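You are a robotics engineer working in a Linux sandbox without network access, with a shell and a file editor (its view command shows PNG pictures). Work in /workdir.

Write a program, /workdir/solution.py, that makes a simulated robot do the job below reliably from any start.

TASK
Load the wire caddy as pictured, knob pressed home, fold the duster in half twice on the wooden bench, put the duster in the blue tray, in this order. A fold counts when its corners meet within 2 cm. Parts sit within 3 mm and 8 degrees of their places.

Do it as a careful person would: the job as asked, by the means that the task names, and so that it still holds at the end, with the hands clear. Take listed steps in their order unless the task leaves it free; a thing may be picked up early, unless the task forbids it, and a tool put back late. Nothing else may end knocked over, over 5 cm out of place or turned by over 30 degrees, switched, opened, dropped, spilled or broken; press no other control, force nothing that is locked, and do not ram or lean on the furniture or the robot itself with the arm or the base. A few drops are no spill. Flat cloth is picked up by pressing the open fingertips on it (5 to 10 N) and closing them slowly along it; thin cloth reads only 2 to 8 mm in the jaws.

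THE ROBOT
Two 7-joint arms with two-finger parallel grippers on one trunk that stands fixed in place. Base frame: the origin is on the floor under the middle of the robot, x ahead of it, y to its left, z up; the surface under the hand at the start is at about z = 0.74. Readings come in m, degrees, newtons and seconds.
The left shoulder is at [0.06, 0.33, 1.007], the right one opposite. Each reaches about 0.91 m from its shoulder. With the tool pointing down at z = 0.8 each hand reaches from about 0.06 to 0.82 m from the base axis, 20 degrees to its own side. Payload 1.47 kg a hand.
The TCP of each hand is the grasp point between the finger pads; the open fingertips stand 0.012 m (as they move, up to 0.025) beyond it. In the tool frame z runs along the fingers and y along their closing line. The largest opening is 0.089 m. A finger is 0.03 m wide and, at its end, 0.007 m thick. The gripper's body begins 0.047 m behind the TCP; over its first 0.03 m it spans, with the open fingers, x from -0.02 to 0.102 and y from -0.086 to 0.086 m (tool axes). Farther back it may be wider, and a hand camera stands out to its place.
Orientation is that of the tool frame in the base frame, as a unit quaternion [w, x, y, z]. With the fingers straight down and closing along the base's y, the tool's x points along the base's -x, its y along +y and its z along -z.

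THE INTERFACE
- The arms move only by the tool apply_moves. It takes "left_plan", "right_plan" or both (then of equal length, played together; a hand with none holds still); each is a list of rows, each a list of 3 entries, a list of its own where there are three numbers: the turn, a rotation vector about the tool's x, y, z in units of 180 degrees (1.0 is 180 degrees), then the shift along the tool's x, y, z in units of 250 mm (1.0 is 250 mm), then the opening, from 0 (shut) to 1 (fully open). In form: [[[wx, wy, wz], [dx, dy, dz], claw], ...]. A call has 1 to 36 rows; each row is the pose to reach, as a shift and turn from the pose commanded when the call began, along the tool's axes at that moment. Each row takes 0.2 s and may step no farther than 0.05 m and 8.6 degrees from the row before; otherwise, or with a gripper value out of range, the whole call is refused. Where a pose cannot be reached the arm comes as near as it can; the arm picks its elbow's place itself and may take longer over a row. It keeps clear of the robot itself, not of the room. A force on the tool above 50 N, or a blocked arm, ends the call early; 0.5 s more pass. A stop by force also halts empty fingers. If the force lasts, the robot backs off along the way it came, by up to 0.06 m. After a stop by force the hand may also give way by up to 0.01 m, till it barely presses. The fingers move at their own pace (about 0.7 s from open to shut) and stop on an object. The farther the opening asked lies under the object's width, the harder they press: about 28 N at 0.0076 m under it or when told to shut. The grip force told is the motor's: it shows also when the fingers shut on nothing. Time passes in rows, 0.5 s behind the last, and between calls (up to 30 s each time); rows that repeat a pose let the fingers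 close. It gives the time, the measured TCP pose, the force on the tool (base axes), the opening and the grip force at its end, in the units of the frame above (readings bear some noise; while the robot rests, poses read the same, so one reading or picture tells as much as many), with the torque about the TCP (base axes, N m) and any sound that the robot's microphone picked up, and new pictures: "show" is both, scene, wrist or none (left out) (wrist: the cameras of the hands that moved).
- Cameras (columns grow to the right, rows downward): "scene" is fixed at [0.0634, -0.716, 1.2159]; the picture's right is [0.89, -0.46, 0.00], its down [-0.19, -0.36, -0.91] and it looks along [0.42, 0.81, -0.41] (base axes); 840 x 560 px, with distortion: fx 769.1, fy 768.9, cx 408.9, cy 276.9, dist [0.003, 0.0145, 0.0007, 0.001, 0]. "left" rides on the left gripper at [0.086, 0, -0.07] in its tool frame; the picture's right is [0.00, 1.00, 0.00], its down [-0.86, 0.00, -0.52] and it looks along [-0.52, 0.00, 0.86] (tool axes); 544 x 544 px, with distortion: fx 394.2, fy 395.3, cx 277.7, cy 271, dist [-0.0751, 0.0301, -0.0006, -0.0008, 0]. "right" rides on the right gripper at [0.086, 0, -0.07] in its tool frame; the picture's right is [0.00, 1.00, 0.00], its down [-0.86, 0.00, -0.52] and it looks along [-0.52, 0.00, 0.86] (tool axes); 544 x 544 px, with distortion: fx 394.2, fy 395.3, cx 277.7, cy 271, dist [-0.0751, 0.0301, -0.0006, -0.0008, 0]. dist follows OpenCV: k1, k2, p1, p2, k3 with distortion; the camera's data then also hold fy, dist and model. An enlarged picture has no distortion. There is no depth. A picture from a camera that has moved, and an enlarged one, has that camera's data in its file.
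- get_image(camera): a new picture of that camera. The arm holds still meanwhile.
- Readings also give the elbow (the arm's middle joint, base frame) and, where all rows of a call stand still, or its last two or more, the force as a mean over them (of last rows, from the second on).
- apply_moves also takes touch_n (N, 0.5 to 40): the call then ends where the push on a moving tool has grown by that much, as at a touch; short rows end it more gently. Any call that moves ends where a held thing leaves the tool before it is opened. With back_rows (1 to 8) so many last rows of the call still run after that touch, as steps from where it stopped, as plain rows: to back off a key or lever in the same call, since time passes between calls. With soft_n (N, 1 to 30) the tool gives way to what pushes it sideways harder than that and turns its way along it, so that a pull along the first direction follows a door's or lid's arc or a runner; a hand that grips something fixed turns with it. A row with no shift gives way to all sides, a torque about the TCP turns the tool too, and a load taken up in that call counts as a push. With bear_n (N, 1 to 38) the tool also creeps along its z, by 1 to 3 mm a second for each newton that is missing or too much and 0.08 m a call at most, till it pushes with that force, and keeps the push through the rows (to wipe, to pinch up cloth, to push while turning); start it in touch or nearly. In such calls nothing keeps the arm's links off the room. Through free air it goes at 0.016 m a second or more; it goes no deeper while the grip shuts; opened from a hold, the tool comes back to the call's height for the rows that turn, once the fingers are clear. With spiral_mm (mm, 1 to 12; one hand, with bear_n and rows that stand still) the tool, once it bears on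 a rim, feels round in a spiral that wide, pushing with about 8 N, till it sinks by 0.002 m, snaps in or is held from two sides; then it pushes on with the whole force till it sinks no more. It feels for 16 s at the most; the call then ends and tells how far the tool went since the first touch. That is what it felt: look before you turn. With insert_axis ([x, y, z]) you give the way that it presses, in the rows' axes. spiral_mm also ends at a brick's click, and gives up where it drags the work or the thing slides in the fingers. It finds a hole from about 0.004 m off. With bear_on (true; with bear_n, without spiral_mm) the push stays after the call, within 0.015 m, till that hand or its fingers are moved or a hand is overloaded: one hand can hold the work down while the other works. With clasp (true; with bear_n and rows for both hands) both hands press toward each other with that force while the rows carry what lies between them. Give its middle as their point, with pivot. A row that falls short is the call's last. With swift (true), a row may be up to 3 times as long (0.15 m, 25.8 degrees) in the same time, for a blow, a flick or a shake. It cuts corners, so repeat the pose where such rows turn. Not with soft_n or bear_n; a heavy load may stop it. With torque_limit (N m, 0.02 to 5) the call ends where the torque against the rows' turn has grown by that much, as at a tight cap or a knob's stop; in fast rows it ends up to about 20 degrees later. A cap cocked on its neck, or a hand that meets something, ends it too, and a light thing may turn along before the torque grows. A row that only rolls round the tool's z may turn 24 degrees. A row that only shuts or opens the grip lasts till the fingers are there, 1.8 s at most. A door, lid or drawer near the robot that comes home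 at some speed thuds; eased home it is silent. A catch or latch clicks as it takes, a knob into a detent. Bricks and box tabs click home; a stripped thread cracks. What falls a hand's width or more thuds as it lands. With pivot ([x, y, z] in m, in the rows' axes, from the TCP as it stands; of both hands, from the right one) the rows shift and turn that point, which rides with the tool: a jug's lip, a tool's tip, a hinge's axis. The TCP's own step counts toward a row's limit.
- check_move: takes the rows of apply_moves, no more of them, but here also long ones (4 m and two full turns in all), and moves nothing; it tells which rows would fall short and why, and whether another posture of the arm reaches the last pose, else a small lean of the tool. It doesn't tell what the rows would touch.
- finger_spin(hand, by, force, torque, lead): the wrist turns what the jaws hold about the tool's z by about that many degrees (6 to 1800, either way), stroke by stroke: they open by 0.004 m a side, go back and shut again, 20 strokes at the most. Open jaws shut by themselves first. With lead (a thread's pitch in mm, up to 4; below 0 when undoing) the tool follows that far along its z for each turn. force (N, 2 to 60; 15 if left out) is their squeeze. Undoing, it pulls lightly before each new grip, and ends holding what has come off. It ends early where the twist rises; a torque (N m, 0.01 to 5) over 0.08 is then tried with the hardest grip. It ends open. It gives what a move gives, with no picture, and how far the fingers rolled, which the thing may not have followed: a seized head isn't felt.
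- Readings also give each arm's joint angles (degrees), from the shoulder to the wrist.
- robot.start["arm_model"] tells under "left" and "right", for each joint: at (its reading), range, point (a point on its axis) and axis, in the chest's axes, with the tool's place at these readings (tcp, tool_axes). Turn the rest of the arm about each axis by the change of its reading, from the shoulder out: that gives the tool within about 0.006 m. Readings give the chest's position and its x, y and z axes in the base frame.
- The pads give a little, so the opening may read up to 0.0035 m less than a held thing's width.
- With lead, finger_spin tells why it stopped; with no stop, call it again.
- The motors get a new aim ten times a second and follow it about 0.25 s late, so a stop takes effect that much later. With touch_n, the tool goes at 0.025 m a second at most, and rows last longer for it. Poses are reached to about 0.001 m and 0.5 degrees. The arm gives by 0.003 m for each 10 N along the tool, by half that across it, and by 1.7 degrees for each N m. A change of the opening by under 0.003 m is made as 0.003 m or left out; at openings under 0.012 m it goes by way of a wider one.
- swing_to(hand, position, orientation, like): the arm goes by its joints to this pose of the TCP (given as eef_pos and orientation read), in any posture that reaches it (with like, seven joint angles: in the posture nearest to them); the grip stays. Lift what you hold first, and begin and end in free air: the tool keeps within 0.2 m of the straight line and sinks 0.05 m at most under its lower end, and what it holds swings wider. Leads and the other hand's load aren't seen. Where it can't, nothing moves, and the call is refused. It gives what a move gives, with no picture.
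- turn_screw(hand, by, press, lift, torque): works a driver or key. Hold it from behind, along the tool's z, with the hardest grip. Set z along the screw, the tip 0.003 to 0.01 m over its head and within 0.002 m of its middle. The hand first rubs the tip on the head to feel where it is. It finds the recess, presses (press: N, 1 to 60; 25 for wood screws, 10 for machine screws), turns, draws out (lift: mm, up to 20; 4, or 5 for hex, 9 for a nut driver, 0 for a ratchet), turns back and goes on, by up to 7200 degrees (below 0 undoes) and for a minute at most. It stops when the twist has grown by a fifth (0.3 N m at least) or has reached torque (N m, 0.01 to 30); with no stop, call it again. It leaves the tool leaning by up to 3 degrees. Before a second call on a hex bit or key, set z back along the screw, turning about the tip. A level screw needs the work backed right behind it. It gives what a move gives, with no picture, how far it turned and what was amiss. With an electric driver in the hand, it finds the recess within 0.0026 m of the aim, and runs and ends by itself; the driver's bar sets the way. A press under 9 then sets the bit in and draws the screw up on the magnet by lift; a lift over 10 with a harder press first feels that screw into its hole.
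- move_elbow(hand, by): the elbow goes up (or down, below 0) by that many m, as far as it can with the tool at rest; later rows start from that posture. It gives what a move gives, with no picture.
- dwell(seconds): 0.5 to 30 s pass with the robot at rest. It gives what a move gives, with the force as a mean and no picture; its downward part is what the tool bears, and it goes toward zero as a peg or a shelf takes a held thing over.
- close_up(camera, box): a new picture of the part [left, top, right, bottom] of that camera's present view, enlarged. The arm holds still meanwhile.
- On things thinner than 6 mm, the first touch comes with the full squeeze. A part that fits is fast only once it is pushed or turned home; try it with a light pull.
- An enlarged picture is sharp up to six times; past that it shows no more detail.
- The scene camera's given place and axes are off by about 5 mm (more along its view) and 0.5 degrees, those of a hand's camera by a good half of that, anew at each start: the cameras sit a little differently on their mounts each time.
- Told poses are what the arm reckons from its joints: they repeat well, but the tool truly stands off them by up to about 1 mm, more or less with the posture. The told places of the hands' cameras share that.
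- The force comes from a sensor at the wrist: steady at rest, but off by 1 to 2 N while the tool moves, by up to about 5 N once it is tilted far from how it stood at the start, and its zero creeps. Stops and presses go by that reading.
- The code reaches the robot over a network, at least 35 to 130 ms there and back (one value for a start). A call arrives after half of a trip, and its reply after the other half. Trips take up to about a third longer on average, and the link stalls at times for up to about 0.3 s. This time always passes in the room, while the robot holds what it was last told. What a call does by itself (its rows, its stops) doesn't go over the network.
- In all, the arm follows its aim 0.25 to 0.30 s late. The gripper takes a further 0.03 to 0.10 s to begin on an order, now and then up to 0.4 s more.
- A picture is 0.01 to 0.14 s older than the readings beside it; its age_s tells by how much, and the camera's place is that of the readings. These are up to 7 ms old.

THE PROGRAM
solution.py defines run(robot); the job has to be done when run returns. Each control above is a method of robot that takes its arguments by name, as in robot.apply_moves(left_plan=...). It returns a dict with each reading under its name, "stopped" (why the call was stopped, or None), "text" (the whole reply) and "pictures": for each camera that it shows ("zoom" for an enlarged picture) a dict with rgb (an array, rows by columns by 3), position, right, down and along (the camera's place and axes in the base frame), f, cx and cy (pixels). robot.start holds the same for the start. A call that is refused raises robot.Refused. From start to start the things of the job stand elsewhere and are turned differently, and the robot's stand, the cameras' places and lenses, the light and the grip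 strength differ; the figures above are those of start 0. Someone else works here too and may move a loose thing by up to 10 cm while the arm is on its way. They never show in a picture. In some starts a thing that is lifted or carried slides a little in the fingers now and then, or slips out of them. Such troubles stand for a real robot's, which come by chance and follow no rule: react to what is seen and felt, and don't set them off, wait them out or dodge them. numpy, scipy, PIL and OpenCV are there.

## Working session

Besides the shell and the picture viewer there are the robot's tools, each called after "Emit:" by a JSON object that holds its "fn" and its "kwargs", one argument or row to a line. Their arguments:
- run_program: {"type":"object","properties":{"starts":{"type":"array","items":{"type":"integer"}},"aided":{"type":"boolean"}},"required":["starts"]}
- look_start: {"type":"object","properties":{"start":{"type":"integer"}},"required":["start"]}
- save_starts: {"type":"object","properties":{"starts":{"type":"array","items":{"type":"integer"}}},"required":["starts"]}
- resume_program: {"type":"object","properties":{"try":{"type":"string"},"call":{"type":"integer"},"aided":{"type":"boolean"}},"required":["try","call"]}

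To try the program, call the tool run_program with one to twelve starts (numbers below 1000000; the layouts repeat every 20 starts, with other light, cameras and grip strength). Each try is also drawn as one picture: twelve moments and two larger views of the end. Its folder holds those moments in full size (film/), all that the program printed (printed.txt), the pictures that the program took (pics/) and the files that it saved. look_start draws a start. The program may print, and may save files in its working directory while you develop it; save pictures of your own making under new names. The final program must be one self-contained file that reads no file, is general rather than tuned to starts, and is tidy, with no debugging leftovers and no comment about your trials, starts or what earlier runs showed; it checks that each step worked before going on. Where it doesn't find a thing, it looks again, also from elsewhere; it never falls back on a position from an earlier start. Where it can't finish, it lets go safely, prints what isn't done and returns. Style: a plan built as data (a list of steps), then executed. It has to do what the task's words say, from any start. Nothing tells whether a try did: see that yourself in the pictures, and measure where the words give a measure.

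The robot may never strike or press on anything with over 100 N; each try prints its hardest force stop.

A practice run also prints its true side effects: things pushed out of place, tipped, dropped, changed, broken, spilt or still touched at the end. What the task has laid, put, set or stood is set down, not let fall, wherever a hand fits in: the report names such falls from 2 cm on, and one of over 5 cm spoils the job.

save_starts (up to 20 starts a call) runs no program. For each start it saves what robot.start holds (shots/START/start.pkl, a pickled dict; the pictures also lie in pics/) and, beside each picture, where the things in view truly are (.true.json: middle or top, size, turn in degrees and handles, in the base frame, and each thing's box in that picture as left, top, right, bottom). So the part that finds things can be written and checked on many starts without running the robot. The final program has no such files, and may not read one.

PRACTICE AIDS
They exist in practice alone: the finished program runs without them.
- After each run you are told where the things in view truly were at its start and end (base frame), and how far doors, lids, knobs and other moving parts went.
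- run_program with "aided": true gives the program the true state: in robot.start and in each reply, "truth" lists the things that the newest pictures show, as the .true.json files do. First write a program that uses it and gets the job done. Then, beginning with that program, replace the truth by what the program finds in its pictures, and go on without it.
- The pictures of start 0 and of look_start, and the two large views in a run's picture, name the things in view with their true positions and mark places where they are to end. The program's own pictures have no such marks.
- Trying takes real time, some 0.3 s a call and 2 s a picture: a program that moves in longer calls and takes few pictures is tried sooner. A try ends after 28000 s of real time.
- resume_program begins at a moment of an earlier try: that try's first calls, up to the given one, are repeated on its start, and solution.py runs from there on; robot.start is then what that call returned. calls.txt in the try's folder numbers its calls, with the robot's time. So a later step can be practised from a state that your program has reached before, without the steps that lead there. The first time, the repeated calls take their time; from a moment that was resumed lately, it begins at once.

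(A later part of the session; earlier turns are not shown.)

```bash
cd /workdir/dev; ls /workdir/runs | tail -15; ls /workdir/runs/030*143*; cat /workdir/runs/030*143*/log.txt | cut -c1-200 | tail -90; cat hook.py
```

```text
027_start134
028_start134
029_start134
030_start140
030_start141
030_start143
030_start144
030_start145
030_start146
030_start147
030_start150
030_start152
030_start158
030_start167
030_start170
calls.txt
film
film.png
log.txt
pics
printed.txt
solution.py
views.pkl
 264.3 best_grip knob -> <374.4 433.0 769.9 y-180 l0.0,0.0>
 267.1    mv l <375.4 433.2 795.0 y180 l-0.1,-0.2> F[-0.1, -0.1, -0.4] w33.6 J-16,-6,-1  
 269.0    mv l <373.8 433.1 769.7 y-180 l0.3,-0.3> F[-0.1, -0.7, -0.2] w33.6 J-16,-1,-1 {'touch_n': 5} 
 271.0    fg l <374.0 433.1 769.8 y-180 l0.3,-0.3> F[-0.1, -0.7, 0.0] w19.2 J-16,-1,-1  
 273.1    mv l <375.1 433.0 890.5 y-180 l0.2,0.1> F[-0.3, -0.3, -0.4] w19.2 J-18,-21,0  
 273.1 take knob -> <7.3 0.0 19.9 y-174 l0.6,0.5>
 276.3    mv l <645.4 386.9 886.3 y-90 l-0.4,-0.9> F[-0.3, -0.4, -0.1] w19.2 J-9,26,4  
 276.3 measure_hold knob -> <7.7 0.2 18.7 y-175 l-0.1,3.5>
 280.8    mv l <644.8 388.9 868.9 y-90 l-3.6,0.1> F[0.1, 0.0, -0.1] w19.2 J-11,28,5  
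 282.0    mv l <644.8 388.8 865.9 y-90 l-3.6,0.1> F[0.1, 0.0, 0.2] w19.2 J-11,28,5 {'touch_n': 7} stopped in row 3 (left hand): the force on the tool changed by as much as was asked; the c
 299.2    fg l <647.1 386.0 863.5 y-91 l-3.4,-0.3> F[1.5, 1.3, 5.7] w19.6 J-10,28,4 {'bear_n': 9, 'spiral_mm': 4} 
 299.2 time_s: 299.2 | left_eef_pos: [0.6471, 0.386, 0.8635] | left_orientation: [0.023, 0.712, 0.702, -0.019] | left_ft_force: [1.5, 1.3, 5.7] | left_mean force: [-0.76, -1.21, 7.74] | left_torque: [
 300.3    mv l <646.4 385.3 863.4 y-91 l-3.5,0.1> F[0.8, 0.7, 2.2] w19.6 J-10,29,4 {'touch_n': 7} stopped in row 3 (left hand): the force on the tool changed by as much as was asked; the c
 317.8    fg l <647.5 382.3 862.1 y-90 l-3.2,0.0> F[4.0, -1.0, 6.3] w19.6 J-8,29,3 {'bear_n': 9, 'spiral_mm': 4} 
 317.8 time_s: 317.8 | left_eef_pos: [0.6475, 0.3823, 0.8621] | left_orientation: [0.02, 0.708, 0.706, -0.02] | left_ft_force: [4.0, -1.0, 6.3] | left_mean force: [-0.89, -1.03, 7.76] | left_torque: [
 318.9    mv l <647.3 381.9 861.7 y-90 l-3.1,0.0> F[0.4, 0.4, 1.7] w19.6 J-8,29,2 {'touch_n': 7} stopped in row 3 (left hand): the force on the tool changed by as much as was asked; the c
 332.1    fg l <653.0 377.4 852.5 y-89 l-3.7,-0.2> F[0.1, -0.8, 1.9] w19.6 J-7,30,2 {'bear_n': 9, 'spiral_mm': 4} stopped in row 2 (left hand): it sank and bears again, or is held from two sides; the 
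 332.1 time_s: 332.1 | left_eef_pos: [0.653, 0.3774, 0.8525] | left_orientation: [0.024, 0.703, 0.71, -0.022] | left_ft_force: [0.1, -0.8, 1.9] | left_mean force: [-1.0, -1.57, 7.37] | left_torque: [0
 332.9    mv l <653.2 377.4 852.4 y-89 l-3.6,-0.3> F[-1.4, -0.7, 5.1] w19.6 J-7,30,2 {'touch_n': 7} 
 332.9 lower_onto knob -> True
 335.2    fg l <652.9 377.5 852.2 y-89 l-3.7,-0.2> F[-0.5, -0.1, 0.0] w34.0 J-7,30,2  
 336.4    mv l <653.2 379.5 887.9 y-89 l-3.6,-0.3> F[0.0, -0.2, 0.0] w34.0 J-7,28,2  
 336.4 put_on knob -> True
 338.0    mv l <645.6 394.6 889.5 y-90 l-0.2,0.2> F[0.2, -0.1, 0.1] w88.8 J-6,26,0  
 338.0 !! rise_over SETBACK the knob is not on its post
 339.7    fg l <645.6 394.6 889.5 y-90 l-0.2,0.2> F[0.2, -0.1, 0.0] w88.8 J-6,26,0  
 341.0    mv l <645.3 394.5 919.8 y-90 l-0.2,0.2> F[-0.2, -0.2, -0.2] w88.8 J-6,25,0  
 341.0 !! FAILED Setback('the knob is not on its post')
 341.0 === STEP knob on the middle post real 972
 342.8    mv l <520.6 401.6 1068.7 y-90 l23.0,-0.3> F[-0.2, 0.2, 0.1] w88.8 J2,-3,0  
 342.8 find purple V36 (678.5 370.3 773.4 h80.1 l-8.1,-88.8) err [ 33.5 -26.7  -1.6] tilt 0 r0.50
 342.8 best_grip knob -> <686.5 369.6 792.9 y-5 l0.0,0.0>
 347.9    mv l <686.7 370.2 847.2 y-5 l0.2,0.2> F[-0.1, -0.1, -0.1] w88.8 J0,37,-5  
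 347.9 find purple V37 (680.9 395.2 772.9 h14.2 l-83.8,-18.9) err [35.9 -1.8 -2.1] tilt 0 r0.31
 347.9 best_grip knob -> <678.9 403.9 790.7 y-77 l-14.6,-3.3>
 354.0    mv l <674.2 417.6 843.2 y-77 l-14.7,-3.1> F[0.1, -0.4, 0.0] w88.8 J-23,37,13  
 354.0 find purple V38 None 
 354.0 !! take SETBACK the knob is no longer where it was
 355.6    fg l <674.4 417.5 843.4 y-77 l-14.7,-3.1> F[0.2, -0.3, -0.1] w88.8 J-23,37,13  
 356.9    mv l <672.6 425.4 889.0 y-77 l-14.7,-3.1> F[0.0, -0.1, -0.3] w88.8 J-23,34,13  
 356.9 !! FAILED Setback('the knob is no longer where it was')
 356.9 === STEP knob on the middle post real 998
 358.9    mv l <520.3 400.8 1068.6 y-90 l23.3,-0.4> F[0.1, -0.1, 0.4] w88.8 J-10,-4,12  
 358.9 find purple V39 (678.0 370.4 773.8 h83.0 l-2.6,-89.0) err [ 33.  -26.6  -1.2] tilt 0 r0.52
 358.9 best_grip knob -> <686.0 370.2 793.3 y-2 l0.0,0.0>
 363.4    mv l <685.1 370.6 846.9 y-2 l0.0,0.3> F[0.0, 0.2, -0.5] w88.8 J-5,37,1  
 363.4 find purple V40 (690.7 384.2 772.9 h3.1 l88.8,4.8) err [ 45.7 -12.8  -2.1] tilt 0 r0.37
 363.4 best_grip knob -> <690.9 380.2 794.9 y93 l0.0,0.0>
 374.0    mv l <690.9 380.1 850.3 y93 l0.1,-0.2> F[-0.1, -0.4, 0.3] w88.8 J-35,47,44  
 374.0 find purple V41 (792.0 415.8 752.2 h1.7 l8.6,32.7) err [-3.  -5.2  0.2] tilt 27 r0.54
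 374.0 best_grip knob -> <797.1 414.4 772.7 y165 l8.6,32.7>
 378.2    mv l <624.2 393.9 837.1 y168 l10.0,31.9> F[-14.8, 5.8, 33.6] w89.2 J-10,62,22  
 378.2      OFF left <826.7 406.7 818.5 y165 l8.6,32.7> [-10.8 62.2 22.4 45.5 -27.3 108 -7.2] 
 379.2    mv l <626.1 392.9 836.8 y168 l11.0,31.2> F[-1.7, -2.3, 4.6] w89.2 J-10,61,21  stopped in row 1 (left hand): the force on the tool passed its limit at 68 N (the readings
 379.2 !! take SETBACK the left hand does not reach [0.83 0.41 0.82]
 380.6    fg l <626.3 395.0 837.0 y168 l10.3,31.2> F[-0.7, -0.8, 5.3] w89.2 J-10,61,22  
 382.1    mv l <627.4 389.3 887.9 y167 l9.9,31.4> F[0.2, 0.0, -0.1] w88.8 J-8,61,21  
 382.1      OFF left <641.8 389.9 890.0 y168 l10.3,31.2> [-8.2 61.7 21 37.1 -26.4 115.3 -9.5] 
 382.1 !! FAILED Setback('the left hand does not reach [0.83 0.41 0.82]')
 382.1 === STEP knob on the middle post real 1058
 382.1 best_grip knob -> <797.1 414.4 772.7 y165 l8.6,32.7>
 383.9    mv l <623.6 394.0 837.0 y167 l10.1,32.0> F[-14.3, 6.2, 33.9] w89.2 J-10,61,20  
 383.9      OFF left <826.7 406.7 818.5 y165 l8.6,32.7> [-10.2 61.6 20.5 46.1 -25.9 107.4 -7.8] 
 384.8    mv l <626.0 393.7 836.7 y168 l10.9,31.1> F[-1.3, -2.0, 4.2] w89.2 J-9,60,19  stopped in row 1 (left hand): the force on the tool passed its limit at 70 N (the readings
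 384.8 !! take SETBACK the left hand does not reach [0.83 0.41 0.82]
 386.2    fg l <626.0 395.0 837.0 y167 l10.4,31.2> F[-1.6, -0.6, 5.4] w88.8 J-10,60,20  
 387.7    mv l <626.9 389.0 888.5 y167 l10.1,31.5> F[0.1, 0.1, 0.1] w88.8 J-7,61,19  
 387.7      OFF left <641.5 389.9 890.0 y167 l10.4,31.2> [-7.6 61.3 19.2 37.6 -25 114.9 -10.1] 
 387.7 !! FAILED Setback('the left hand does not reach [0.83 0.41 0.82]')
 387.7 === STEP knob on the middle post real 1090
 387.7 best_grip knob -> <797.1 414.4 772.7 y165 l8.6,32.7>
 389.4    mv l <623.8 394.5 836.9 y167 l10.2,31.8> F[-15.3, 6.7, 34.0] w88.8 J-9,61,18  
 389.4      OFF left <826.7 406.7 818.5 y165 l8.6,32.7> [-9.5 61.4 18.7 46.3 -24.7 107 -8.4] 
 390.3    mv l <626.7 394.6 836.7 y168 l10.7,31.3> F[-1.2, -1.8, 4.4] w89.2 J-9,60,18  stopped in row 1 (left hand): the force on the tool passed its limit at 70 N (the readings
 390.3 !! take SETBACK the left hand does not reach [0.83 0.41 0.82]
 391.8    fg l <626.6 395.8 837.0 y168 l10.2,31.4> F[-1.3, -0.3, 6.2] w88.8 J-9,61,18  
 393.2    mv l <626.1 389.6 888.1 y167 l9.9,31.6> F[0.0, -0.1, -0.4] w88.8 J-7,61,17  
 393.2      OFF left <642.1 390.8 890.0 y168 l10.2,31.4> [-7.2 61 17.5 37.9 -23.7 114.6 -10.4] 
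 393.2 !! FAILED Setback('the left hand does not reach [0.83 0.41 0.82]')
 393.2 === STEP knob on the middle post real 1116
 393.2 best_grip knob -> <797.1 414.4 772.7 y165 l8.6,32.7>
 394.8    mv l <624.2 393.8 837.1 y167 l10.2,31.7> F[-15.2, 6.3, 33.5] w89.2 J-8,61,17  
 394.8      OFF left <826.7 406.7 818.5 y165 l8.6,32.7> [-8.8 61.2 17.1 46.3 -23.4 106.7 -8.8] 
 395.7    mv l <625.8 394.9 836.5 y168 l10.9,31.2> F[-1.4, -2.2, 4.7] w88.8 J-8,60,16  stopped in row 1 (left hand): the force on the tool passed its limit at 56 N (the readings
 395.7 !! take SETBACK the left hand does not reach [0.83 0.41 0.82]
 397.2    fg l <625.9 395.7 837.1 y167 l10.4,31.3> F[-3.1, -1.0, 5.7] w88.8 J-8,60,16  
 398.7    mv l <626.7 388.9 887.7 y167 l10.1,31.5> F[0.1, 0.2, -0.1] w88.8 J-6,60,16  
 398.7      OFF left <641.4 390.6 890.0 y167 l10.4,31.3> [-6.7 60.6 16.1 38.4 -22.7 114.1 -10.9] 
 398.7 !! FAILED Setback('the left hand does not reach [0.83 0.41 0.82]')
 398.7 === END real 1146


# ======== DEV HOOK ========
import pickle as _pk, time as _tm, functools as _ft, traceback as _tb
_S = {'n': 0, 'rig': None, 'truth': None, 'views': [], 't0': _tm.time()}
def _log(*a):
    t = _S['rig'].state['time_s'] if _S['rig'] else 0
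    open('log.txt', 'a').write('%6.1f ' % t + ' '.join(_fmt(x) for x in a) + '\n')
def _fmt(x):
    if isinstance(x, Pose):
        if x.axes[2, 2] < 0:
            y, l = yaw_and_lean(x.axes); return '<%.1f %.1f %.1f y%.0f l%.1f,%.1f>' % (*(x.at * 1000), y, l[0], l[1])
        l = lean_of(x.axes[:, 2]); return '(%.1f %.1f %.1f h%.1f l%.1f,%.1f)' % (*(x.at * 1000), heading(x.axes[:, 0]), l[0], l[1])
    if isinstance(x, View): return 'V%d' % x.n
    if isinstance(x, np.ndarray): return str(np.round(x, 4).tolist()) if x.size < 14 else 'arr%s' % (x.shape,)
    if isinstance(x, (float, np.floating)): return '%.4g' % x
    if isinstance(x, (list, tuple)): return '[' + ' '.join(_fmt(y) for y in x[:8]) + ']'
    if isinstance(x, (Jig, Loader, Rig, Folder)): return ''
    if isinstance(x, Cloth): return 'Cloth %s size %s sides %s area %.4f cr %.3f' % (_fmt(x.frame), np.round(x.size * 1000), np.round(x.sides().ravel() * 1000), x.area, x.creased)
    if isinstance(x, (Drum, Bar)): return x.colour
    return str(x)
def _wrap(cls, name, args=True):
    f = getattr(cls, name) if cls else globals()[name]
    @_ft.wraps(f)
    def g(*a, **k):
        try: r = f(*a, **k)
        except Setback as e:
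            if not getattr(e, 'seen', 0): _log('!!', name, 'SETBACK', e); e.seen = 1
            raise
        _log(name, *(a if args else [x for x in a[1:2] if not isinstance(x, Cloth)]), '->', r); return r
    setattr(cls, name, g) if cls else globals().__setitem__(name, g)
_init = Rig.__init__
def _i(self, robot): _init(self, _Proxy(robot)); _S['rig'] = self
Rig.__init__ = _i
class _Proxy:
    def __init__(self, robot): self._r = robot
    def __getattr__(self, k): return getattr(self._r, k)
    def get_image(self, camera):
        r = self._r.get_image(camera=camera); _S['n'] += 1; _S['truth'] = r.get('truth'); _S['pic'] = r['pictures'][camera]; return r
_look = Rig.look
def _l(self, side, holding=False, board=None):
    v = _look(self, side, holding, board); v.n = _S['n']; m = self.mounts[side]
    _S['views'].append(dict(n=v.n, side=side, pic={k: x for k, x in _S['pic'].items() if k != 'rgb'}, tool=(v.tool.at, v.tool.axes), mount=(m.at, m.axes),
        width=None if holding else self.width(side), gain=self.gains[side], truth=_S['truth'], t=self.state['time_s']))
    _pk.dump(_S['views'], open('views.pkl', 'wb'))
    d = [t for t in _S['truth'] or [] if t['name'] == 'duster']
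    if d and _S.get('cloth'): _log('  V%d' % v.n, side, 'TRUE', [[round(c * 1000) for c in p] for p in d[0]['own_corners']].__repr__(), d[0]['lies_open'], d[0]['top_z'])
    return v
Rig.look = _l
def _report(tag, self, sides, k):
    s = self.state
    _log('  ', tag, *[x for h in sides for x in (h[0], self.pose(h), 'F%s w%.1f' % (s[h + '_ft_force'], s[h + '_gripper_width'] * 1000), 'J%d,%d,%d' % tuple(s[h + '_joint angles'][:3]))], k or '',
         (s['stopped'] or '')[:90], *[key[:40] + ':' + str(s[key])[:110] for key in s if 'reach' in key or 'sound' in key or 'spiral' in key or 'heard' in key])
_play = Rig.play
def _p(self, ways, step=ROW_STEP, **k):
    r = _play(self, ways, step, **k); _report('mv', self, ways, k)
    for h in ways:
        if r and not self.is_at(h, ways[h][-1], 0.003): _log('     OFF', h, ways[h][-1], self.state[h + '_joint angles'], self.state['text'][-200:] if 0 else '')
    return r
Rig.play = _p
_sw = Rig.swing
def _s(self, side, goal): _sw(self, side, goal); _report('SWING', self, [side], '')
Rig.swing = _s
_fing = Rig.fingers
def _f(self, o, *a, **k):
    _fing(self, o, *a, **k); _report('fg', self, o, k)
    if 'spiral_mm' in k: _log(self.state['text'][:400].replace('\n', ' | '))
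Rig.fingers = _f
for _c, _n in ((Drum, 'find'), (Bar, 'find')):
    def _mk(f):
        def g(self, view, *a):
            r = f(self, view, *a); msg = ''
            if r is not None:
                T = [t for t in _S['truth'] or [] if t['name'] in ('wire reel', 'knob', 'top bar')]
                if T:
                    t = min(T, key=lambda t: length(r.at - t['centre'])); msg = 'err %s tilt %s' % (np.round((r.at - t['centre']) * 1000, 1), t['tilt'])
                msg += ' r%.2f' % rate(view, self.shape, r)
            _log('find', self, view, r, msg); return r
        return g
    setattr(_c, _n, _mk(getattr(_c, _n)))
for _n in ('best_grip', 'measure_hold', 'rise_over', 'lower_onto', 'take', 'set_down', 'load', 'press_knob', 'find_jig', 'put_on'): _wrap(Loader, _n, False)
_wrap(None, 'find_caddy'); _wrap(None, 'find_mount', False); _wrap(Rig, 'reaches')
_mc = Loader.measure_caddy
def _m(self): _mc(self); _log('caddy', self.jig.caddy, [t['centre'] for t in _S['truth'] or [] if t['name'] == 'wire caddy'])
Loader.measure_caddy = _m
for _n in ('corner_grip', 'see', 'lay_out', 'shake_out', 'drag', 'unfold', 'trail', 'come_down', 'pinch', 'fold_over', 'fold_once', 'fold_twice', 'put_in_tray', 'spread', 'scoop', 'check_tray'):
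    if _n != 'spot': _wrap(Folder, _n, False)
_wrap(None, 'find_tray', False); _wrap(Cloth, 'is_block', True); _wrap(Cloth, 'shows_in', False)
_es = Folder.edge_shift
def _e(*a): r = _es(*a); _log('edge_shift', a[1], r); return r
Folder.edge_shift = staticmethod(_e)
_co = attempt
def attempt(step, worker, refusal):
    _S['cloth'] = step.worker != 'loader'
    _log('=== STEP', step.title, 'real %.0f' % (_tm.time() - _S['t0']))
    r = _co(step, worker, refusal)
    if r: _log('!! FAILED', repr(r))
    return r
_run = run
def run(robot):
    try: _run(robot)
    except Exception:
        _log('!! CRASH', _tb.format_exc()); raise
    _log('=== END real %.0f' % (_tm.time() - _S['t0']))
_ho = Folder.holding
def _h(self, sides, least=PINCH_WIDTH):
    side = list(sides)[0]
    if PEEK and self.rig.pose(side).at[2] > 0.95: self.rig.look(side)
    _ho(self, sides, least)
Folder.holding = _h
PEEK = 0
```

```bash
cd /workdir/dev; grep -n "knob\|purple" /workdir/runs/030*143*/log.txt | head -30 | cut -c1-200; sed -n '/STEP knob on/,/264.3/p' /workdir/runs/030*143*/log.txt | head -50 | cut -c1-200; cat /workdir/runs/030*143*/printed.txt | cut -c1-400 | tail -30; cat src/30_find.py
```

```text
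16:   9.6 find purple V4 (381.1 432.3 748.5 h-2.3 l0.9,-0.1) err [ 0.1 -0.7 -1.5] tilt 90 r0.59
41:  30.9 find purple V7 (381.2 433.0 748.6 h-2.7 l1.1,-0.1) err [ 0.2 -0.  -1.4] tilt 90 r0.56
222: 260.4 === STEP knob on the middle post real 621
223: 260.4 best_grip knob -> <374.2 433.0 768.6 y-180 l0.0,0.0>
225: 264.3 find purple V33 (381.4 433.0 749.9 h-5.5 l1.0,-0.9) err [ 0.4 -0.  -0.1] tilt 90 r0.51
226: 264.3 best_grip knob -> <374.4 433.0 769.9 y-180 l0.0,0.0>
231: 273.1 take knob -> <7.3 0.0 19.9 y-174 l0.6,0.5>
233: 276.3 measure_hold knob -> <7.7 0.2 18.7 y-175 l-0.1,3.5>
245: 332.9 lower_onto knob -> True
248: 336.4 put_on knob -> True
250: 338.0 !! rise_over SETBACK the knob is not on its post
253: 341.0 !! FAILED Setback('the knob is not on its post')
254: 341.0 === STEP knob on the middle post real 972
256: 342.8 find purple V36 (678.5 370.3 773.4 h80.1 l-8.1,-88.8) err [ 33.5 -26.7  -1.6] tilt 0 r0.50
257: 342.8 best_grip knob -> <686.5 369.6 792.9 y-5 l0.0,0.0>
259: 347.9 find purple V37 (680.9 395.2 772.9 h14.2 l-83.8,-18.9) err [35.9 -1.8 -2.1] tilt 0 r0.31
260: 347.9 best_grip knob -> <678.9 403.9 790.7 y-77 l-14.6,-3.3>
262: 354.0 find purple V38 None 
263: 354.0 !! take SETBACK the knob is no longer where it was
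266: 356.9 !! FAILED Setback('the knob is no longer where it was')
267: 356.9 === STEP knob on the middle post real 998
269: 358.9 find purple V39 (678.0 370.4 773.8 h83.0 l-2.6,-89.0) err [ 33.  -26.6  -1.2] tilt 0 r0.52
270: 358.9 best_grip knob -> <686.0 370.2 793.3 y-2 l0.0,0.0>
272: 363.4 find purple V40 (690.7 384.2 772.9 h3.1 l88.8,4.8) err [ 45.7 -12.8  -2.1] tilt 0 r0.37
273: 363.4 best_grip knob -> <690.9 380.2 794.9 y93 l0.0,0.0>
275: 374.0 find purple V41 (792.0 415.8 752.2 h1.7 l8.6,32.7) err [-3.  -5.2  0.2] tilt 27 r0.54
276: 374.0 best_grip knob -> <797.1 414.4 772.7 y165 l8.6,32.7>
285: 382.1 === STEP knob on the middle post real 1058
286: 382.1 best_grip knob -> <797.1 414.4 772.7 y165 l8.6,32.7>
295: 387.7 === STEP knob on the middle post real 1090
 260.4 === STEP knob on the middle post real 621
 260.4 best_grip knob -> <374.2 433.0 768.6 y-180 l0.0,0.0>
 264.3    mv l <373.5 431.0 823.0 y-180 l-0.5,0.1> F[-0.2, -0.3, -0.6] w88.8 J-16,-11,-1  
 341.0 === STEP knob on the middle post real 972
 342.8    mv l <520.6 401.6 1068.7 y-90 l23.0,-0.3> F[-0.2, 0.2, 0.1] w88.8 J2,-3,0  
 342.8 find purple V36 (678.5 370.3 773.4 h80.1 l-8.1,-88.8) err [ 33.5 -26.7  -1.6] tilt 0 r0.50
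 342.8 best_grip knob -> <686.5 369.6 792.9 y-5 l0.0,0.0>
 347.9    mv l <686.7 370.2 847.2 y-5 l0.2,0.2> F[-0.1, -0.1, -0.1] w88.8 J0,37,-5  
 347.9 find purple V37 (680.9 395.2 772.9 h14.2 l-83.8,-18.9) err [35.9 -1.8 -2.1] tilt 0 r0.31
 347.9 best_grip knob -> <678.9 403.9 790.7 y-77 l-14.6,-3.3>
 354.0    mv l <674.2 417.6 843.2 y-77 l-14.7,-3.1> F[0.1, -0.4, 0.0] w88.8 J-23,37,13  
 354.0 find purple V38 None 
 354.0 !! take SETBACK the knob is no longer where it was
 355.6    fg l <674.4 417.5 843.4 y-77 l-14.7,-3.1> F[0.2, -0.3, -0.1] w88.8 J-23,37,13  
 356.9    mv l <672.6 425.4 889.0 y-77 l-14.7,-3.1> F[0.0, -0.1, -0.3] w88.8 J-23,34,13  
 356.9 !! FAILED Setback('the knob is no longer where it was')
 356.9 === STEP knob on the middle post real 998
 358.9    mv l <520.3 400.8 1068.6 y-90 l23.3,-0.4> F[0.1, -0.1, 0.4] w88.8 J-10,-4,12  
 358.9 find purple V39 (678.0 370.4 773.8 h83.0 l-2.6,-89.0) err [ 33.  -26.6  -1.2] tilt 0 r0.52
 358.9 best_grip knob -> <686.0 370.2 793.3 y-2 l0.0,0.0>
 363.4    mv l <685.1 370.6 846.9 y-2 l0.0,0.3> F[0.0, 0.2, -0.5] w88.8 J-5,37,1  
 363.4 find purple V40 (690.7 384.2 772.9 h3.1 l88.8,4.8) err [ 45.7 -12.8  -2.1] tilt 0 r0.37
 363.4 best_grip knob -> <690.9 380.2 794.9 y93 l0.0,0.0>
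 374.0    mv l <690.9 380.1 850.3 y93 l0.1,-0.2> F[-0.1, -0.4, 0.3] w88.8 J-35,47,44  
 374.0 find purple V41 (792.0 415.8 752.2 h1.7 l8.6,32.7) err [-3.  -5.2  0.2] tilt 27 r0.54
 374.0 best_grip knob -> <797.1 414.4 772.7 y165 l8.6,32.7>
 378.2    mv l <624.2 393.9 837.1 y168 l10.0,31.9> F[-14.8, 5.8, 33.6] w89.2 J-10,62,22  
 378.2      OFF left <826.7 406.7 818.5 y165 l8.6,32.7> [-10.8 62.2 22.4 45.5 -27.3 108 -7.2] 
 379.2    mv l <626.1 392.9 836.8 y168 l11.0,31.2> F[-1.7, -2.3, 4.6] w89.2 J-10,61,21  stopped in row 1 (left hand): the force on the tool passed its limit at 68 N (the readings
 379.2 !! take SETBACK the left hand does not reach [0.83 0.41 0.82]
 380.6    fg l <626.3 395.0 837.0 y168 l10.3,31.2> F[-0.7, -0.8, 5.3] w89.2 J-10,61,22  
 382.1    mv l <627.4 389.3 887.9 y167 l9.9,31.4> F[0.2, 0.0, -0.1] w88.8 J-8,61,21  
 382.1      OFF left <641.8 389.9 890.0 y168 l10.3,31.2> [-8.2 61.7 21 37.1 -26.4 115.3 -9.5] 
 382.1 !! FAILED Setback('the left hand does not reach [0.83 0.41 0.82]')
 382.1 === STEP knob on the middle post real 1058
 382.1 best_grip knob -> <797.1 414.4 772.7 y165 l8.6,32.7>
 383.9    mv l <623.6 394.0 837.0 y167 l10.1,32.0> F[-14.3, 6.2, 33.9] w89.2 J-10,61,20  
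 383.9      OFF left <826.7 406.7 818.5 y165 l8.6,32.7> [-10.2 61.6 20.5 46.1 -25.9 107.4 -7.8] 
 384.8    mv l <626.0 393.7 836.7 y168 l10.9,31.1> F[-1.3, -2.0, 4.2] w89.2 J-9,60,19  stopped in row 1 (left hand): the force on the tool passed its limit at 70 N (the readings
 384.8 !! take SETBACK the left hand does not reach [0.83 0.41 0.82]
 386.2    fg l <626.0 395.0 837.0 y167 l10.4,31.2> F[-1.6, -0.6, 5.4] w88.8 J-10,60,20  
 387.7    mv l <626.9 389.0 888.5 y167 l10.1,31.5> F[0.1, 0.1, 0.1] w88.8 J-7,61,19  
 387.7      OFF left <641.5 389.9 890.0 y167 l10.4,31.2> [-7.6 61.3 19.2 37.6 -25 114.9 -10.1] 
 387.7 !! FAILED Setback('the left hand does not reach [0.83 0.41 0.82]')
 387.7 === STEP knob on the middle post real 1090
 387.7 best_grip knob -> <797.1 414.4 772.7 y165 l8.6,32.7>
 389.4    mv l <623.8 394.5 836.9 y167 l10.2,31.8> F[-15.3, 6.7, 34.0] w88.8 J-9,61,18  
 389.4      OFF left <826.7 406.7 818.5 y165 l8.6,32.7> [-9.5 61.4 18.7 46.3 -24.7 107 -8.4] 
 390.3    mv l <626.7 394.6 836.7 y168 l10.7,31.3> F[-1.2, -1.8, 4.4] w89.2 J-9,60,18  stopped in row 1 (left hand): the force on the tool passed its limit at 70 N (the readings
 390.3 !! take SETBACK the left hand does not reach [0.83 0.41 0.82]
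Stopped, because the left hand does not reach [0.83 0.41 0.82]. Not done: knob on the middle post; knob pressed home; duster spread flat; duster folded once; duster folded twice; duster in the tray; duster seen folded in the tray, hands clear.
# ---------------------------------------------------------------- finding the rigid things

COLOURS = {"red": (2, 9, 0.35), "orange": (21, 9, 0.50), "yellow": (48, 12, 0.52), "green": (135, 25, 0.22),
           "blue": (221, 14, 0.42), "purple": (284, 20, 0.22), "duster": (53, 14.5, 0.40)}
LEVEL = [0.1, 0.1]


def painted(view, colour, loosely=False):
    if colour == "black" and loosely:
        return (view.saturation < 0.35) & (view.value < 190)
    if colour == "black":
        neutral = (abs(view.warmth - 0.05) < 0.1) & (abs(view.greenness) < 0.07) & (view.value < 130)
        return neutral | (view.value < 48) & (view.saturation < 0.35) & (view.warmth > -0.1)
    if colour == "white":
        return (view.saturation < 0.24) & (view.value > 105)
    if colour == "wood":
        return view.coloured(34, 9, 0.28, 135) & (view.saturation < 0.52)
    hue, spread, saturation = COLOURS[colour]
    return view.coloured(hue, 1.3 * spread, 0.55 * saturation, 12) if loosely else view.coloured(hue, spread, saturation)


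def share_painted(view, colour, points, loosely=True):
    """The share of those of the points in sight that show this colour."""
    points = points[view.sees(points)]
    return sample(np.float32(painted(view, colour, loosely)), view.project(points)).mean() if len(points) else 0.0


def find_caddy(view, middle):
    """The caddy's frame: on the board, x toward its red end."""
    plan = Map(view, middle, 0.4, BOARD_Z + CADDY_DECK, 0.0015)
    for outline in plan.patches(plan.of(painted(view, "wood")) > 0.5, thinnest=0.022, gaps=0.010)[:5]:
        centre, angle, size = rectangle_of(outline)
        if not (0.15 < size[0] < 0.25 and 0.045 < size[1] < 0.10):
            continue
        seeds = [slide_onto_edges(view, caddy_shape, Pose(point(centre, BOARD_Z), turn(Z * (angle + k))), 0.03)
                 for k in (-4, -2, 0, 2, 4)]
        caddy = fit_shape([view], caddy_shape, max(seeds, key=lambda seed: seed[0])[1],
                          [0.01, 0.01, 0.002], LEVEL + [3])
        stripe = np.linspace((0.0955, -0.025, CADDY_DECK), (0.0955, 0.025, CADDY_DECK), 12)
        for end in (caddy, caddy * Pose(np.zeros(3), turn(Z * 180))):
            if share_painted(view, "red", end.out(stripe)) > 0.4 and rate(view, caddy_shape, end) > 0.45:
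                return end.at_height(BOARD_Z)
    return None


class Jig:
    """The board with the caddy in its brackets."""

    def __init__(self, caddy):
        self.caddy = caddy
        self.board = caddy * Pose(BOARD_FROM_CADDY)
        self.posts = np.concatenate([self.on_post(post, np.arange(top, CADDY_DECK, -0.005))
                                     for post, top in POST_TOPS.items()])
        self.edge = self.board.out(np.concatenate(face_edges(BOARD_HALF, -0.0025, (50, 50), 0))[:, 0])

    def on_post(self, post, height):
        return self.caddy.out(X * post * POST_PITCH + np.multiply.outer(height, Z))

    def floor(self, at, margin=0.0):
        """The height of what lies under these points."""
        def over(frame, half):
            return np.all(abs(frame.into(at)[..., :2]) < half + margin, -1)

        return np.select([over(self.caddy, CADDY_HALF), over(self.board, BOARD_HALF)],
                         [BOARD_Z + CADDY_DECK, BOARD_Z], BENCH_Z)

    def unrest(self, points):
        """How far a thing with these surface points floats over the floor or sinks into it."""
        sunk = (self.floor(points, -0.003) - points[:, 2]).max()
        afloat = (points[:, 2] - self.floor(points, 0.003)).min()
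        unpropped = points[:, 2].min() - self.floor(points.mean(0), 0.001)
        return max(sunk, afloat, unpropped, 0.0)


class Drum:
    """A reel or the knob. Its frame has z along the bore, toward the end that goes on top."""

    def __init__(self, colour, shape, radius, height, good):
        self.colour, self.shape, self.radius, self.height, self.good = colour, shape, radius, height, good
        self.width = 2 * radius
        self.cloud = np.concatenate([ring_edge(Z * z, share * radius, 24)[:, 0]
                                     for z, share in ((height / 2, 1), (height / 2, 0.5), (0, 1), (-height / 2, 1))])
        self.skin = np.concatenate([ring_edge(Z * z, 0.65 * radius, 12)[:, 0] for z in (0.4 * height, 0)])

    def spots(self, view, middle, half):
        """Places where a patch of the right colour and size lies, the likeliest first."""
        plan = Map(view, middle, half + 2 * self.radius, BENCH_Z + self.height, self.radius / 11)
        inner = np.pad(plan.disc(0.85 * self.radius), 13)
        outer = plan.disc(2 * self.radius) - np.pad(plan.disc(1.55 * self.radius), 5)
        kernel = inner / inner.sum() - 0.6 * outer / outer.sum()
        mask = painted(view, self.colour)
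        match = cv2.filter2D(plan.of(mask), -1, kernel) * (length(plan.points[..., :2] - middle[:2]) < half)
        peaks = (match > 0.42) & (match == ndimage.maximum_filter(match, 15))
        order = np.argsort(-match[peaks])
        found = []
        pixels = np.argwhere(mask)[:, ::-1]
        for spot in plan.points[peaks][order][:8]:
            uv, reach = view.project(spot), 1.4 * self.radius * view.focal[0] / length(spot - view.camera.at)
            for _ in range(3):
                uv = np.vstack([pixels[length(pixels - uv) < reach], uv]).mean(0)
            spot = view.on_plane(uv, plan.z)
            if all(length(spot - other) > self.radius for other in found):
                found.append(spot)
        return found[:4]

    def guesses(self, view, spot, jig):
        """The ways it may rest there, in three groups: standing or on a post, leaning, lying."""
        def at_height(z, axes):
            return Pose(view.on_plane(view.project(spot), z), axes)

        floors = {float(jig.floor(spot, margin)) for margin in (-0.025, 0, 0.025)}
        levels = [max(floors) + level * REEL_HEIGHT for level in (1, 2) if max(floors) > BOARD_Z]
        rise = self.radius * np.sin(np.radians(24)) + self.height / 2 * np.cos(np.radians(24))
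        return ([at_height(floor + self.height / 2, np.eye(3)) for floor in list(floors) + levels],
                [at_height(min(floors) + rise, turn(toward(angle) * 24)) for angle in range(0, 360, 45)],
                [at_height(floor + self.radius, turn(toward(angle) * 90))
                 for angle in range(0, 360 if self.shape is knob_shape else 180, 20) for floor in floors])

    def refine(self, view, guess):
        lean = 1.5 if guess.tilt < 1 else 8
        return fit_shape([view], self.shape, guess, [0.004, 0.004, 0.0012], [lean, lean, 8])

    def spill(self, view, pose):
        """How much of its colour shows just outside the silhouette that it would have in this pose."""
        hull = cv2.convexHull(np.float32(view.project(pose.out(self.cloud))))[:, 0]
        halo = hull + 3 * unit(hull - view.project(pose.at))
        return sample(np.float32(painted(view, self.colour)), halo).mean() if self.colour != "black" else 0.0

    def find(self, view, middle, half, jig, earlier=()):
        """Its pose in the view. Earlier pairs of a view and a pose help to tell how it rests."""
        def merit(pose):
            return (rate(view, self.shape, pose) - 0.5 * self.spill(view, pose) - 0.03 * (5 < pose.tilt < 80)
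                    + sum(0.5 * slide_onto_edges(other, self.shape, pose, 0.0015)[0] for other, _ in earlier)
                    - min(0.1, 30 * max(0, jig.unrest(pose.out(self.cloud)) - 0.0015)))

        for spot in self.spots(view, middle, half):
            seeds = [pose for _, pose in earlier if length(pose.at - spot) < 0.04]
            for guesses, count in zip(self.guesses(view, spot, jig), (5, 3, 4)):
                slid = [slide_onto_edges(view, self.shape, guess, 0.004 + self.radius / 4) for guess in guesses]
                seeds += [pose for _, pose in sorted(slid, key=lambda seed: -seed[0])[:count]]
            best = max((self.refine(view, pose) for pose in seeds), key=merit)
            if self.shows(view, best):
                return self.top_up(view, best)
        return None

    def top_up(self, view, pose):
        """The same pose with z toward the end that goes on top: for the knob, the end without a hole."""
        flipped = pose * Pose(np.zeros(3), turn(X * 180))
        if self.shape is not knob_shape:
            return pose if pose.tilt < 90 else flipped
        facing, away = (pose, flipped) if pose.into(view.camera.at)[2] > 0 else (flipped, pose)
        middle, rim = (np.median(sample(view.value, view.project(facing.out(
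            ring_edge(Z * self.height / 2, radius, 12)[:, 0])))) for radius in (0.002, 0.0065))
        return away if middle < 0.75 * rim else facing

    def shows(self, view, pose):
        return rate(view, self.shape, pose) > self.good and share_painted(view, self.colour, pose.out(self.skin)) > 0.55


class Bar:
    """The top bar. Its frame has x along it and z along its holes."""

    colour, shape, good = "white", staticmethod(bar_shape), 0.45
    width, height = 2 * BAR_HALF[1], 2 * BAR_HALF[2]
    cloud = np.array([[x, y, z] for x in np.linspace(-1, 1, 33) for y in (-1, 0, 1) for z in (-1, 1)]) * BAR_HALF
    skin = np.array([[x, 0, BAR_HALF[2]] for x in (-0.05, -0.04, -0.03, -0.02, 0.02, 0.03, 0.04, 0.05)])
    shows = Drum.shows

    def find(self, view, middle, half, jig, earlier=()):
        plan = Map(view, middle, half + 0.09, BOARD_Z + self.height, 0.001)
        light = plan.of(painted(view, "white") * view.value)
        for outline in [patch for level in (175, 150, 120) for patch in plan.patches(light > level, 0.010, 0.012)[:8]]:
            centre, angle, size = rectangle_of(outline)
            if not (0.09 < size[0] < 0.19 and 0.015 < size[1] < 0.04):
                continue
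            poses = []
            for floor, slope in ((BOARD_Z, 0), (BENCH_Z, 0), (BOARD_Z - 0.002, 6), (BOARD_Z - 0.002, -6)):
                top = view.on_plane(view.project(point(centre, plan.z)), floor + self.height)
                guess = Pose(top - Z * BAR_HALF[2], turn(Z * angle) @ turn(Y * slope))
                guess = slide_onto_edges(view, bar_shape, guess, 0.008 + abs(0.16 - size[0]) / 2)[1]
                poses.append(fit_shape([view], bar_shape, guess, [0.004, 0.004, 0.002], [1, 1 + abs(slope) / 2, 3],
                                       guess.axes))
            best = max(poses, key=lambda pose: rate(view, bar_shape, pose) + 0.02 * (pose.tilt < 2)
                       + sum(0.5 * slide_onto_edges(other, bar_shape, pose, 0.0015)[0] for other, _ in earlier))
            if self.shows(view, best):
                return best
        return None


PARTS = {colour + " reel": Drum(colour, reel_shape, REEL_RADIUS, REEL_HEIGHT, 0.42)
         for colour in ("red", "black", "blue", "yellow", "green", "orange")}
PARTS["top bar"] = Bar()
PARTS["knob"] = Drum("purple", knob_shape, KNOB_RADIUS, KNOB_HEIGHT, 0.35)
```

```bash
cd /workdir/dev; ls; ls /workdir/runs/030*143*/pics | head -8;  sed -n 1,140p src/20_view.py
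```

```text
ba.pkl
ba.py
build.py
cs.py
data.py
exp.py
exp_fold2.py
exp_fold2b.py
f2.py
fing.pkl
fingers_fit.py
fingers_fit2.py
hook.py
hv.py
lg.py
lib0.py
pk.py
pv.py
qs.py
sm.py
sol.py
src
src_016
t1.py
t10.py
t11.py
t12.py
t13.py
t14.py
t15.py
t2.py
t3.py
t4.py
t5.py
t6.py
t7.py
t8.py
t9.py
v0.py
vw.py
x_f2.py
x_m1.py
x_m2.py
x_m3.py
x_m4.py
x_m5.py
x_scoop.py
x_t1.py
x_t2.py
x_t3.py
x_t3r.py
x_t4.py
zm.py
000_left.json
000_left.png
000_right.json
000_right.png
000_scene.json
000_scene.png
002_right.json
002_right.png
# ---------------------------------------------------------------- pictures

BENCH_CHROMA = np.array([0.28, 0.0])


def chroma_of(rgb):
    """Warmth and greenness of each pixel; shade changes neither."""
    r, g, b = np.moveaxis(np.log(rgb + 2.0), -1, 0)
    return np.stack([r - b, g - (r + b) / 2], -1)


def white_balance(rgb):
    """Channel gains that give the bench, the commonest brownish thing in view, its usual colour."""
    pixels = cv2.blur(rgb.astype(np.float32), (5, 5))[::4, ::4].reshape(-1, 3)
    pixels = pixels[(pixels[:, 1] > 50) & (pixels[:, 1] < 150)]
    chroma, centre = chroma_of(pixels), BENCH_CHROMA
    near = np.ones(len(pixels), bool)
    for radius in (0.25, 0.2, 0.12, 0.08, 0.06):
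        closer = length(chroma - centre) < radius
        if closer.sum() > 50:
            near, centre = closer, np.median(chroma[closer], 0)
    warm, green = BENCH_CHROMA - centre
    gain = np.exp([warm / 2, green, -warm / 2])
    return (gain * 88 / np.median(pixels[near, 1] * gain[1])).astype(np.float32)


def sample(image, uv):
    flat = np.asarray(uv, np.float32).reshape(-1, uv.shape[-2], 2)
    values = cv2.remap(image, flat[..., 0], flat[..., 1], cv2.INTER_LINEAR, borderValue=0)
    return values.reshape(uv.shape[:-1] + image.shape[2:])


class View:
    """A hand camera's picture, with the camera's place and the fingers masked out."""

    def __init__(self, picture, tool, mount, width, gain, board=None):
        self.tool, self.camera, self.board = tool, tool * mount, board
        self.focal = np.array([picture["f"], picture["fy"]])
        self.centre = np.array([picture["cx"], picture["cy"]])
        self.distortion = np.array(picture["dist"], float)
        self.rgb = cv2.GaussianBlur(picture["rgb"].astype(np.float32) * gain, (0, 0), 0.7)
        smooth = cv2.GaussianBlur(self.rgb, (0, 0), 1.0)
        self.hue, self.saturation, self.value = cv2.split(cv2.cvtColor(smooth, cv2.COLOR_RGB2HSV))
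        self.warmth, self.greenness = np.moveaxis(chroma_of(smooth), -1, 0)
        relative = np.log(smooth + 15)
        across, down = (cv2.Sobel(relative, cv2.CV_32F, *order) / 8 for order in ((1, 0), (0, 1)))
        self.grain = np.dstack([(across ** 2 - down ** 2).sum(2), (2 * across * down).sum(2)])
        self.free = np.zeros(self.hue.shape, np.float32)
        self.free[4:-4, 4:-4] = 1
        if width is not None:
            for low, high in finger_boxes(width):
                self.hide(tool.out(box_corners(np.subtract(low, 0.0008), np.add(high, 0.0008))))

    def hide(self, points):
        cv2.fillConvexPoly(self.free, cv2.convexHull(np.int32(self.project(points))), 0)

    def project(self, points):
        local = self.camera.into(points)
        xy = np.clip(local[..., :2] / np.maximum(local[..., 2:], 1e-3), -1.5, 1.5)
        x, y, r = xy[..., 0], xy[..., 1], (xy ** 2).sum(-1)
        k1, k2, p1, p2, k3 = self.distortion
        radial = 1 + r * (k1 + r * (k2 + r * k3))
        return self.centre + self.focal * np.stack([x * radial + 2 * p1 * x * y + p2 * (r + 2 * x * x),
                                                    y * radial + 2 * p2 * x * y + p1 * (r + 2 * y * y)], -1)

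    def on_plane(self, uv, z):
        """Where the rays through these pixels meet the level plane at height z."""
        flat = ((np.asarray(uv, float) - self.centre) / self.focal).reshape(-1, 1, 2)
        xy = cv2.undistortPoints(flat, np.eye(3), self.distortion).reshape(np.shape(uv))
        rays = np.concatenate([xy, np.ones_like(xy[..., :1])], -1) @ self.camera.axes.T
        return self.camera.at + rays * (z - self.camera.at[2]) / np.minimum(rays[..., 2:], -1e-3)

    def sees(self, points):
        """Which points are in the picture, and behind neither the fingers nor the board's edge."""
        seen = sample(self.free, self.project(points)) > 0.5
        if self.board is None:
            return seen
        eye, points = self.board.into(self.camera.at), self.board.into(points)
        crossing = eye + (points - eye) * eye[2] / (eye[2] - points[:, 2:])
        return seen & ((points[:, 2] > -0.002) | np.any(abs(crossing[:, :2]) > BOARD_HALF, 1))

    def coloured(self, hue, spread, saturation, value=25):
        return ((abs(wrap(self.hue - hue)) < spread) & (self.saturation > saturation) & (self.value > value))


class Map:
    """A square piece of a level plane as one view shows it; rows run along x, columns along y."""

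    def __init__(self, view, middle, half, z, cell):
        self.cell, self.z = cell, z
        self.origin = np.array(middle[:2]) - half
        steps = np.arange(0, 2 * half, cell)
        self.points = np.stack(np.broadcast_arrays(self.origin[0] + steps[:, None], self.origin[1] + steps, z), -1)
        self.uv = view.project(self.points)
        self.seen = sample(view.free, self.uv) > 0.5

    def of(self, image):
        return sample(image.astype(np.float32), self.uv) * self.seen

    def disc(self, radius):
        size = 2 * int(round(radius / self.cell)) + 1
        return cv2.getStructuringElement(cv2.MORPH_ELLIPSE, (size, size))

    def patches(self, mask, thinnest=0.0, gaps=0.0):
        """The outlines of the mask's connected patches, as xy points, the largest first."""
        mask = cv2.morphologyEx(np.uint8(mask), cv2.MORPH_CLOSE, self.disc(gaps / 2))
        mask = cv2.morphologyEx(mask, cv2.MORPH_OPEN, self.disc(thinnest / 2))
        found = cv2.findContours(mask, cv2.RETR_EXTERNAL, cv2.CHAIN_APPROX_NONE)[0]
        return [self.origin + outline[:, 0, ::-1] * self.cell
                for outline in sorted(found, key=cv2.contourArea, reverse=True) if len(outline) > 8]


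def area_of(outline):
    return cv2.contourArea(np.float32(outline))


def rectangle_of(outline):
    """Middle, heading of the long side, and (long, short) size of the smallest rectangle round xy points."""
    middle, size, angle = cv2.minAreaRect(np.float32(outline * 1000))
    return np.array(middle) / 1000, angle + 90 * (size[1] > size[0]), np.array(sorted(size)[::-1]) / 1000


# ---------------------------------------------------------------- fitting known shapes to edges
# A shape is a function of the eye's place in the shape's own frame. It gives the edges that
# show from there, as an array of (point, direction) pairs.

def line_edge(start, end, count):
    start, end = np.array(start, float), np.array(end, float)
    return np.stack([np.linspace(start, end, count), np.tile(unit(end - start), (count, 1))], 1)


def ring_edge(centre, radius, count):
    angles = np.arange(count) * 2 * np.pi / count
    spokes = np.stack([np.cos(angles), np.sin(angles), 0 * angles], 1)
    return np.stack([centre + radius * spokes, np.cross(Z, spokes)], 1)


def hole_edge(centre, radius):
    return ring_edge(centre, radius, 14) * [[1], [-1]]
```

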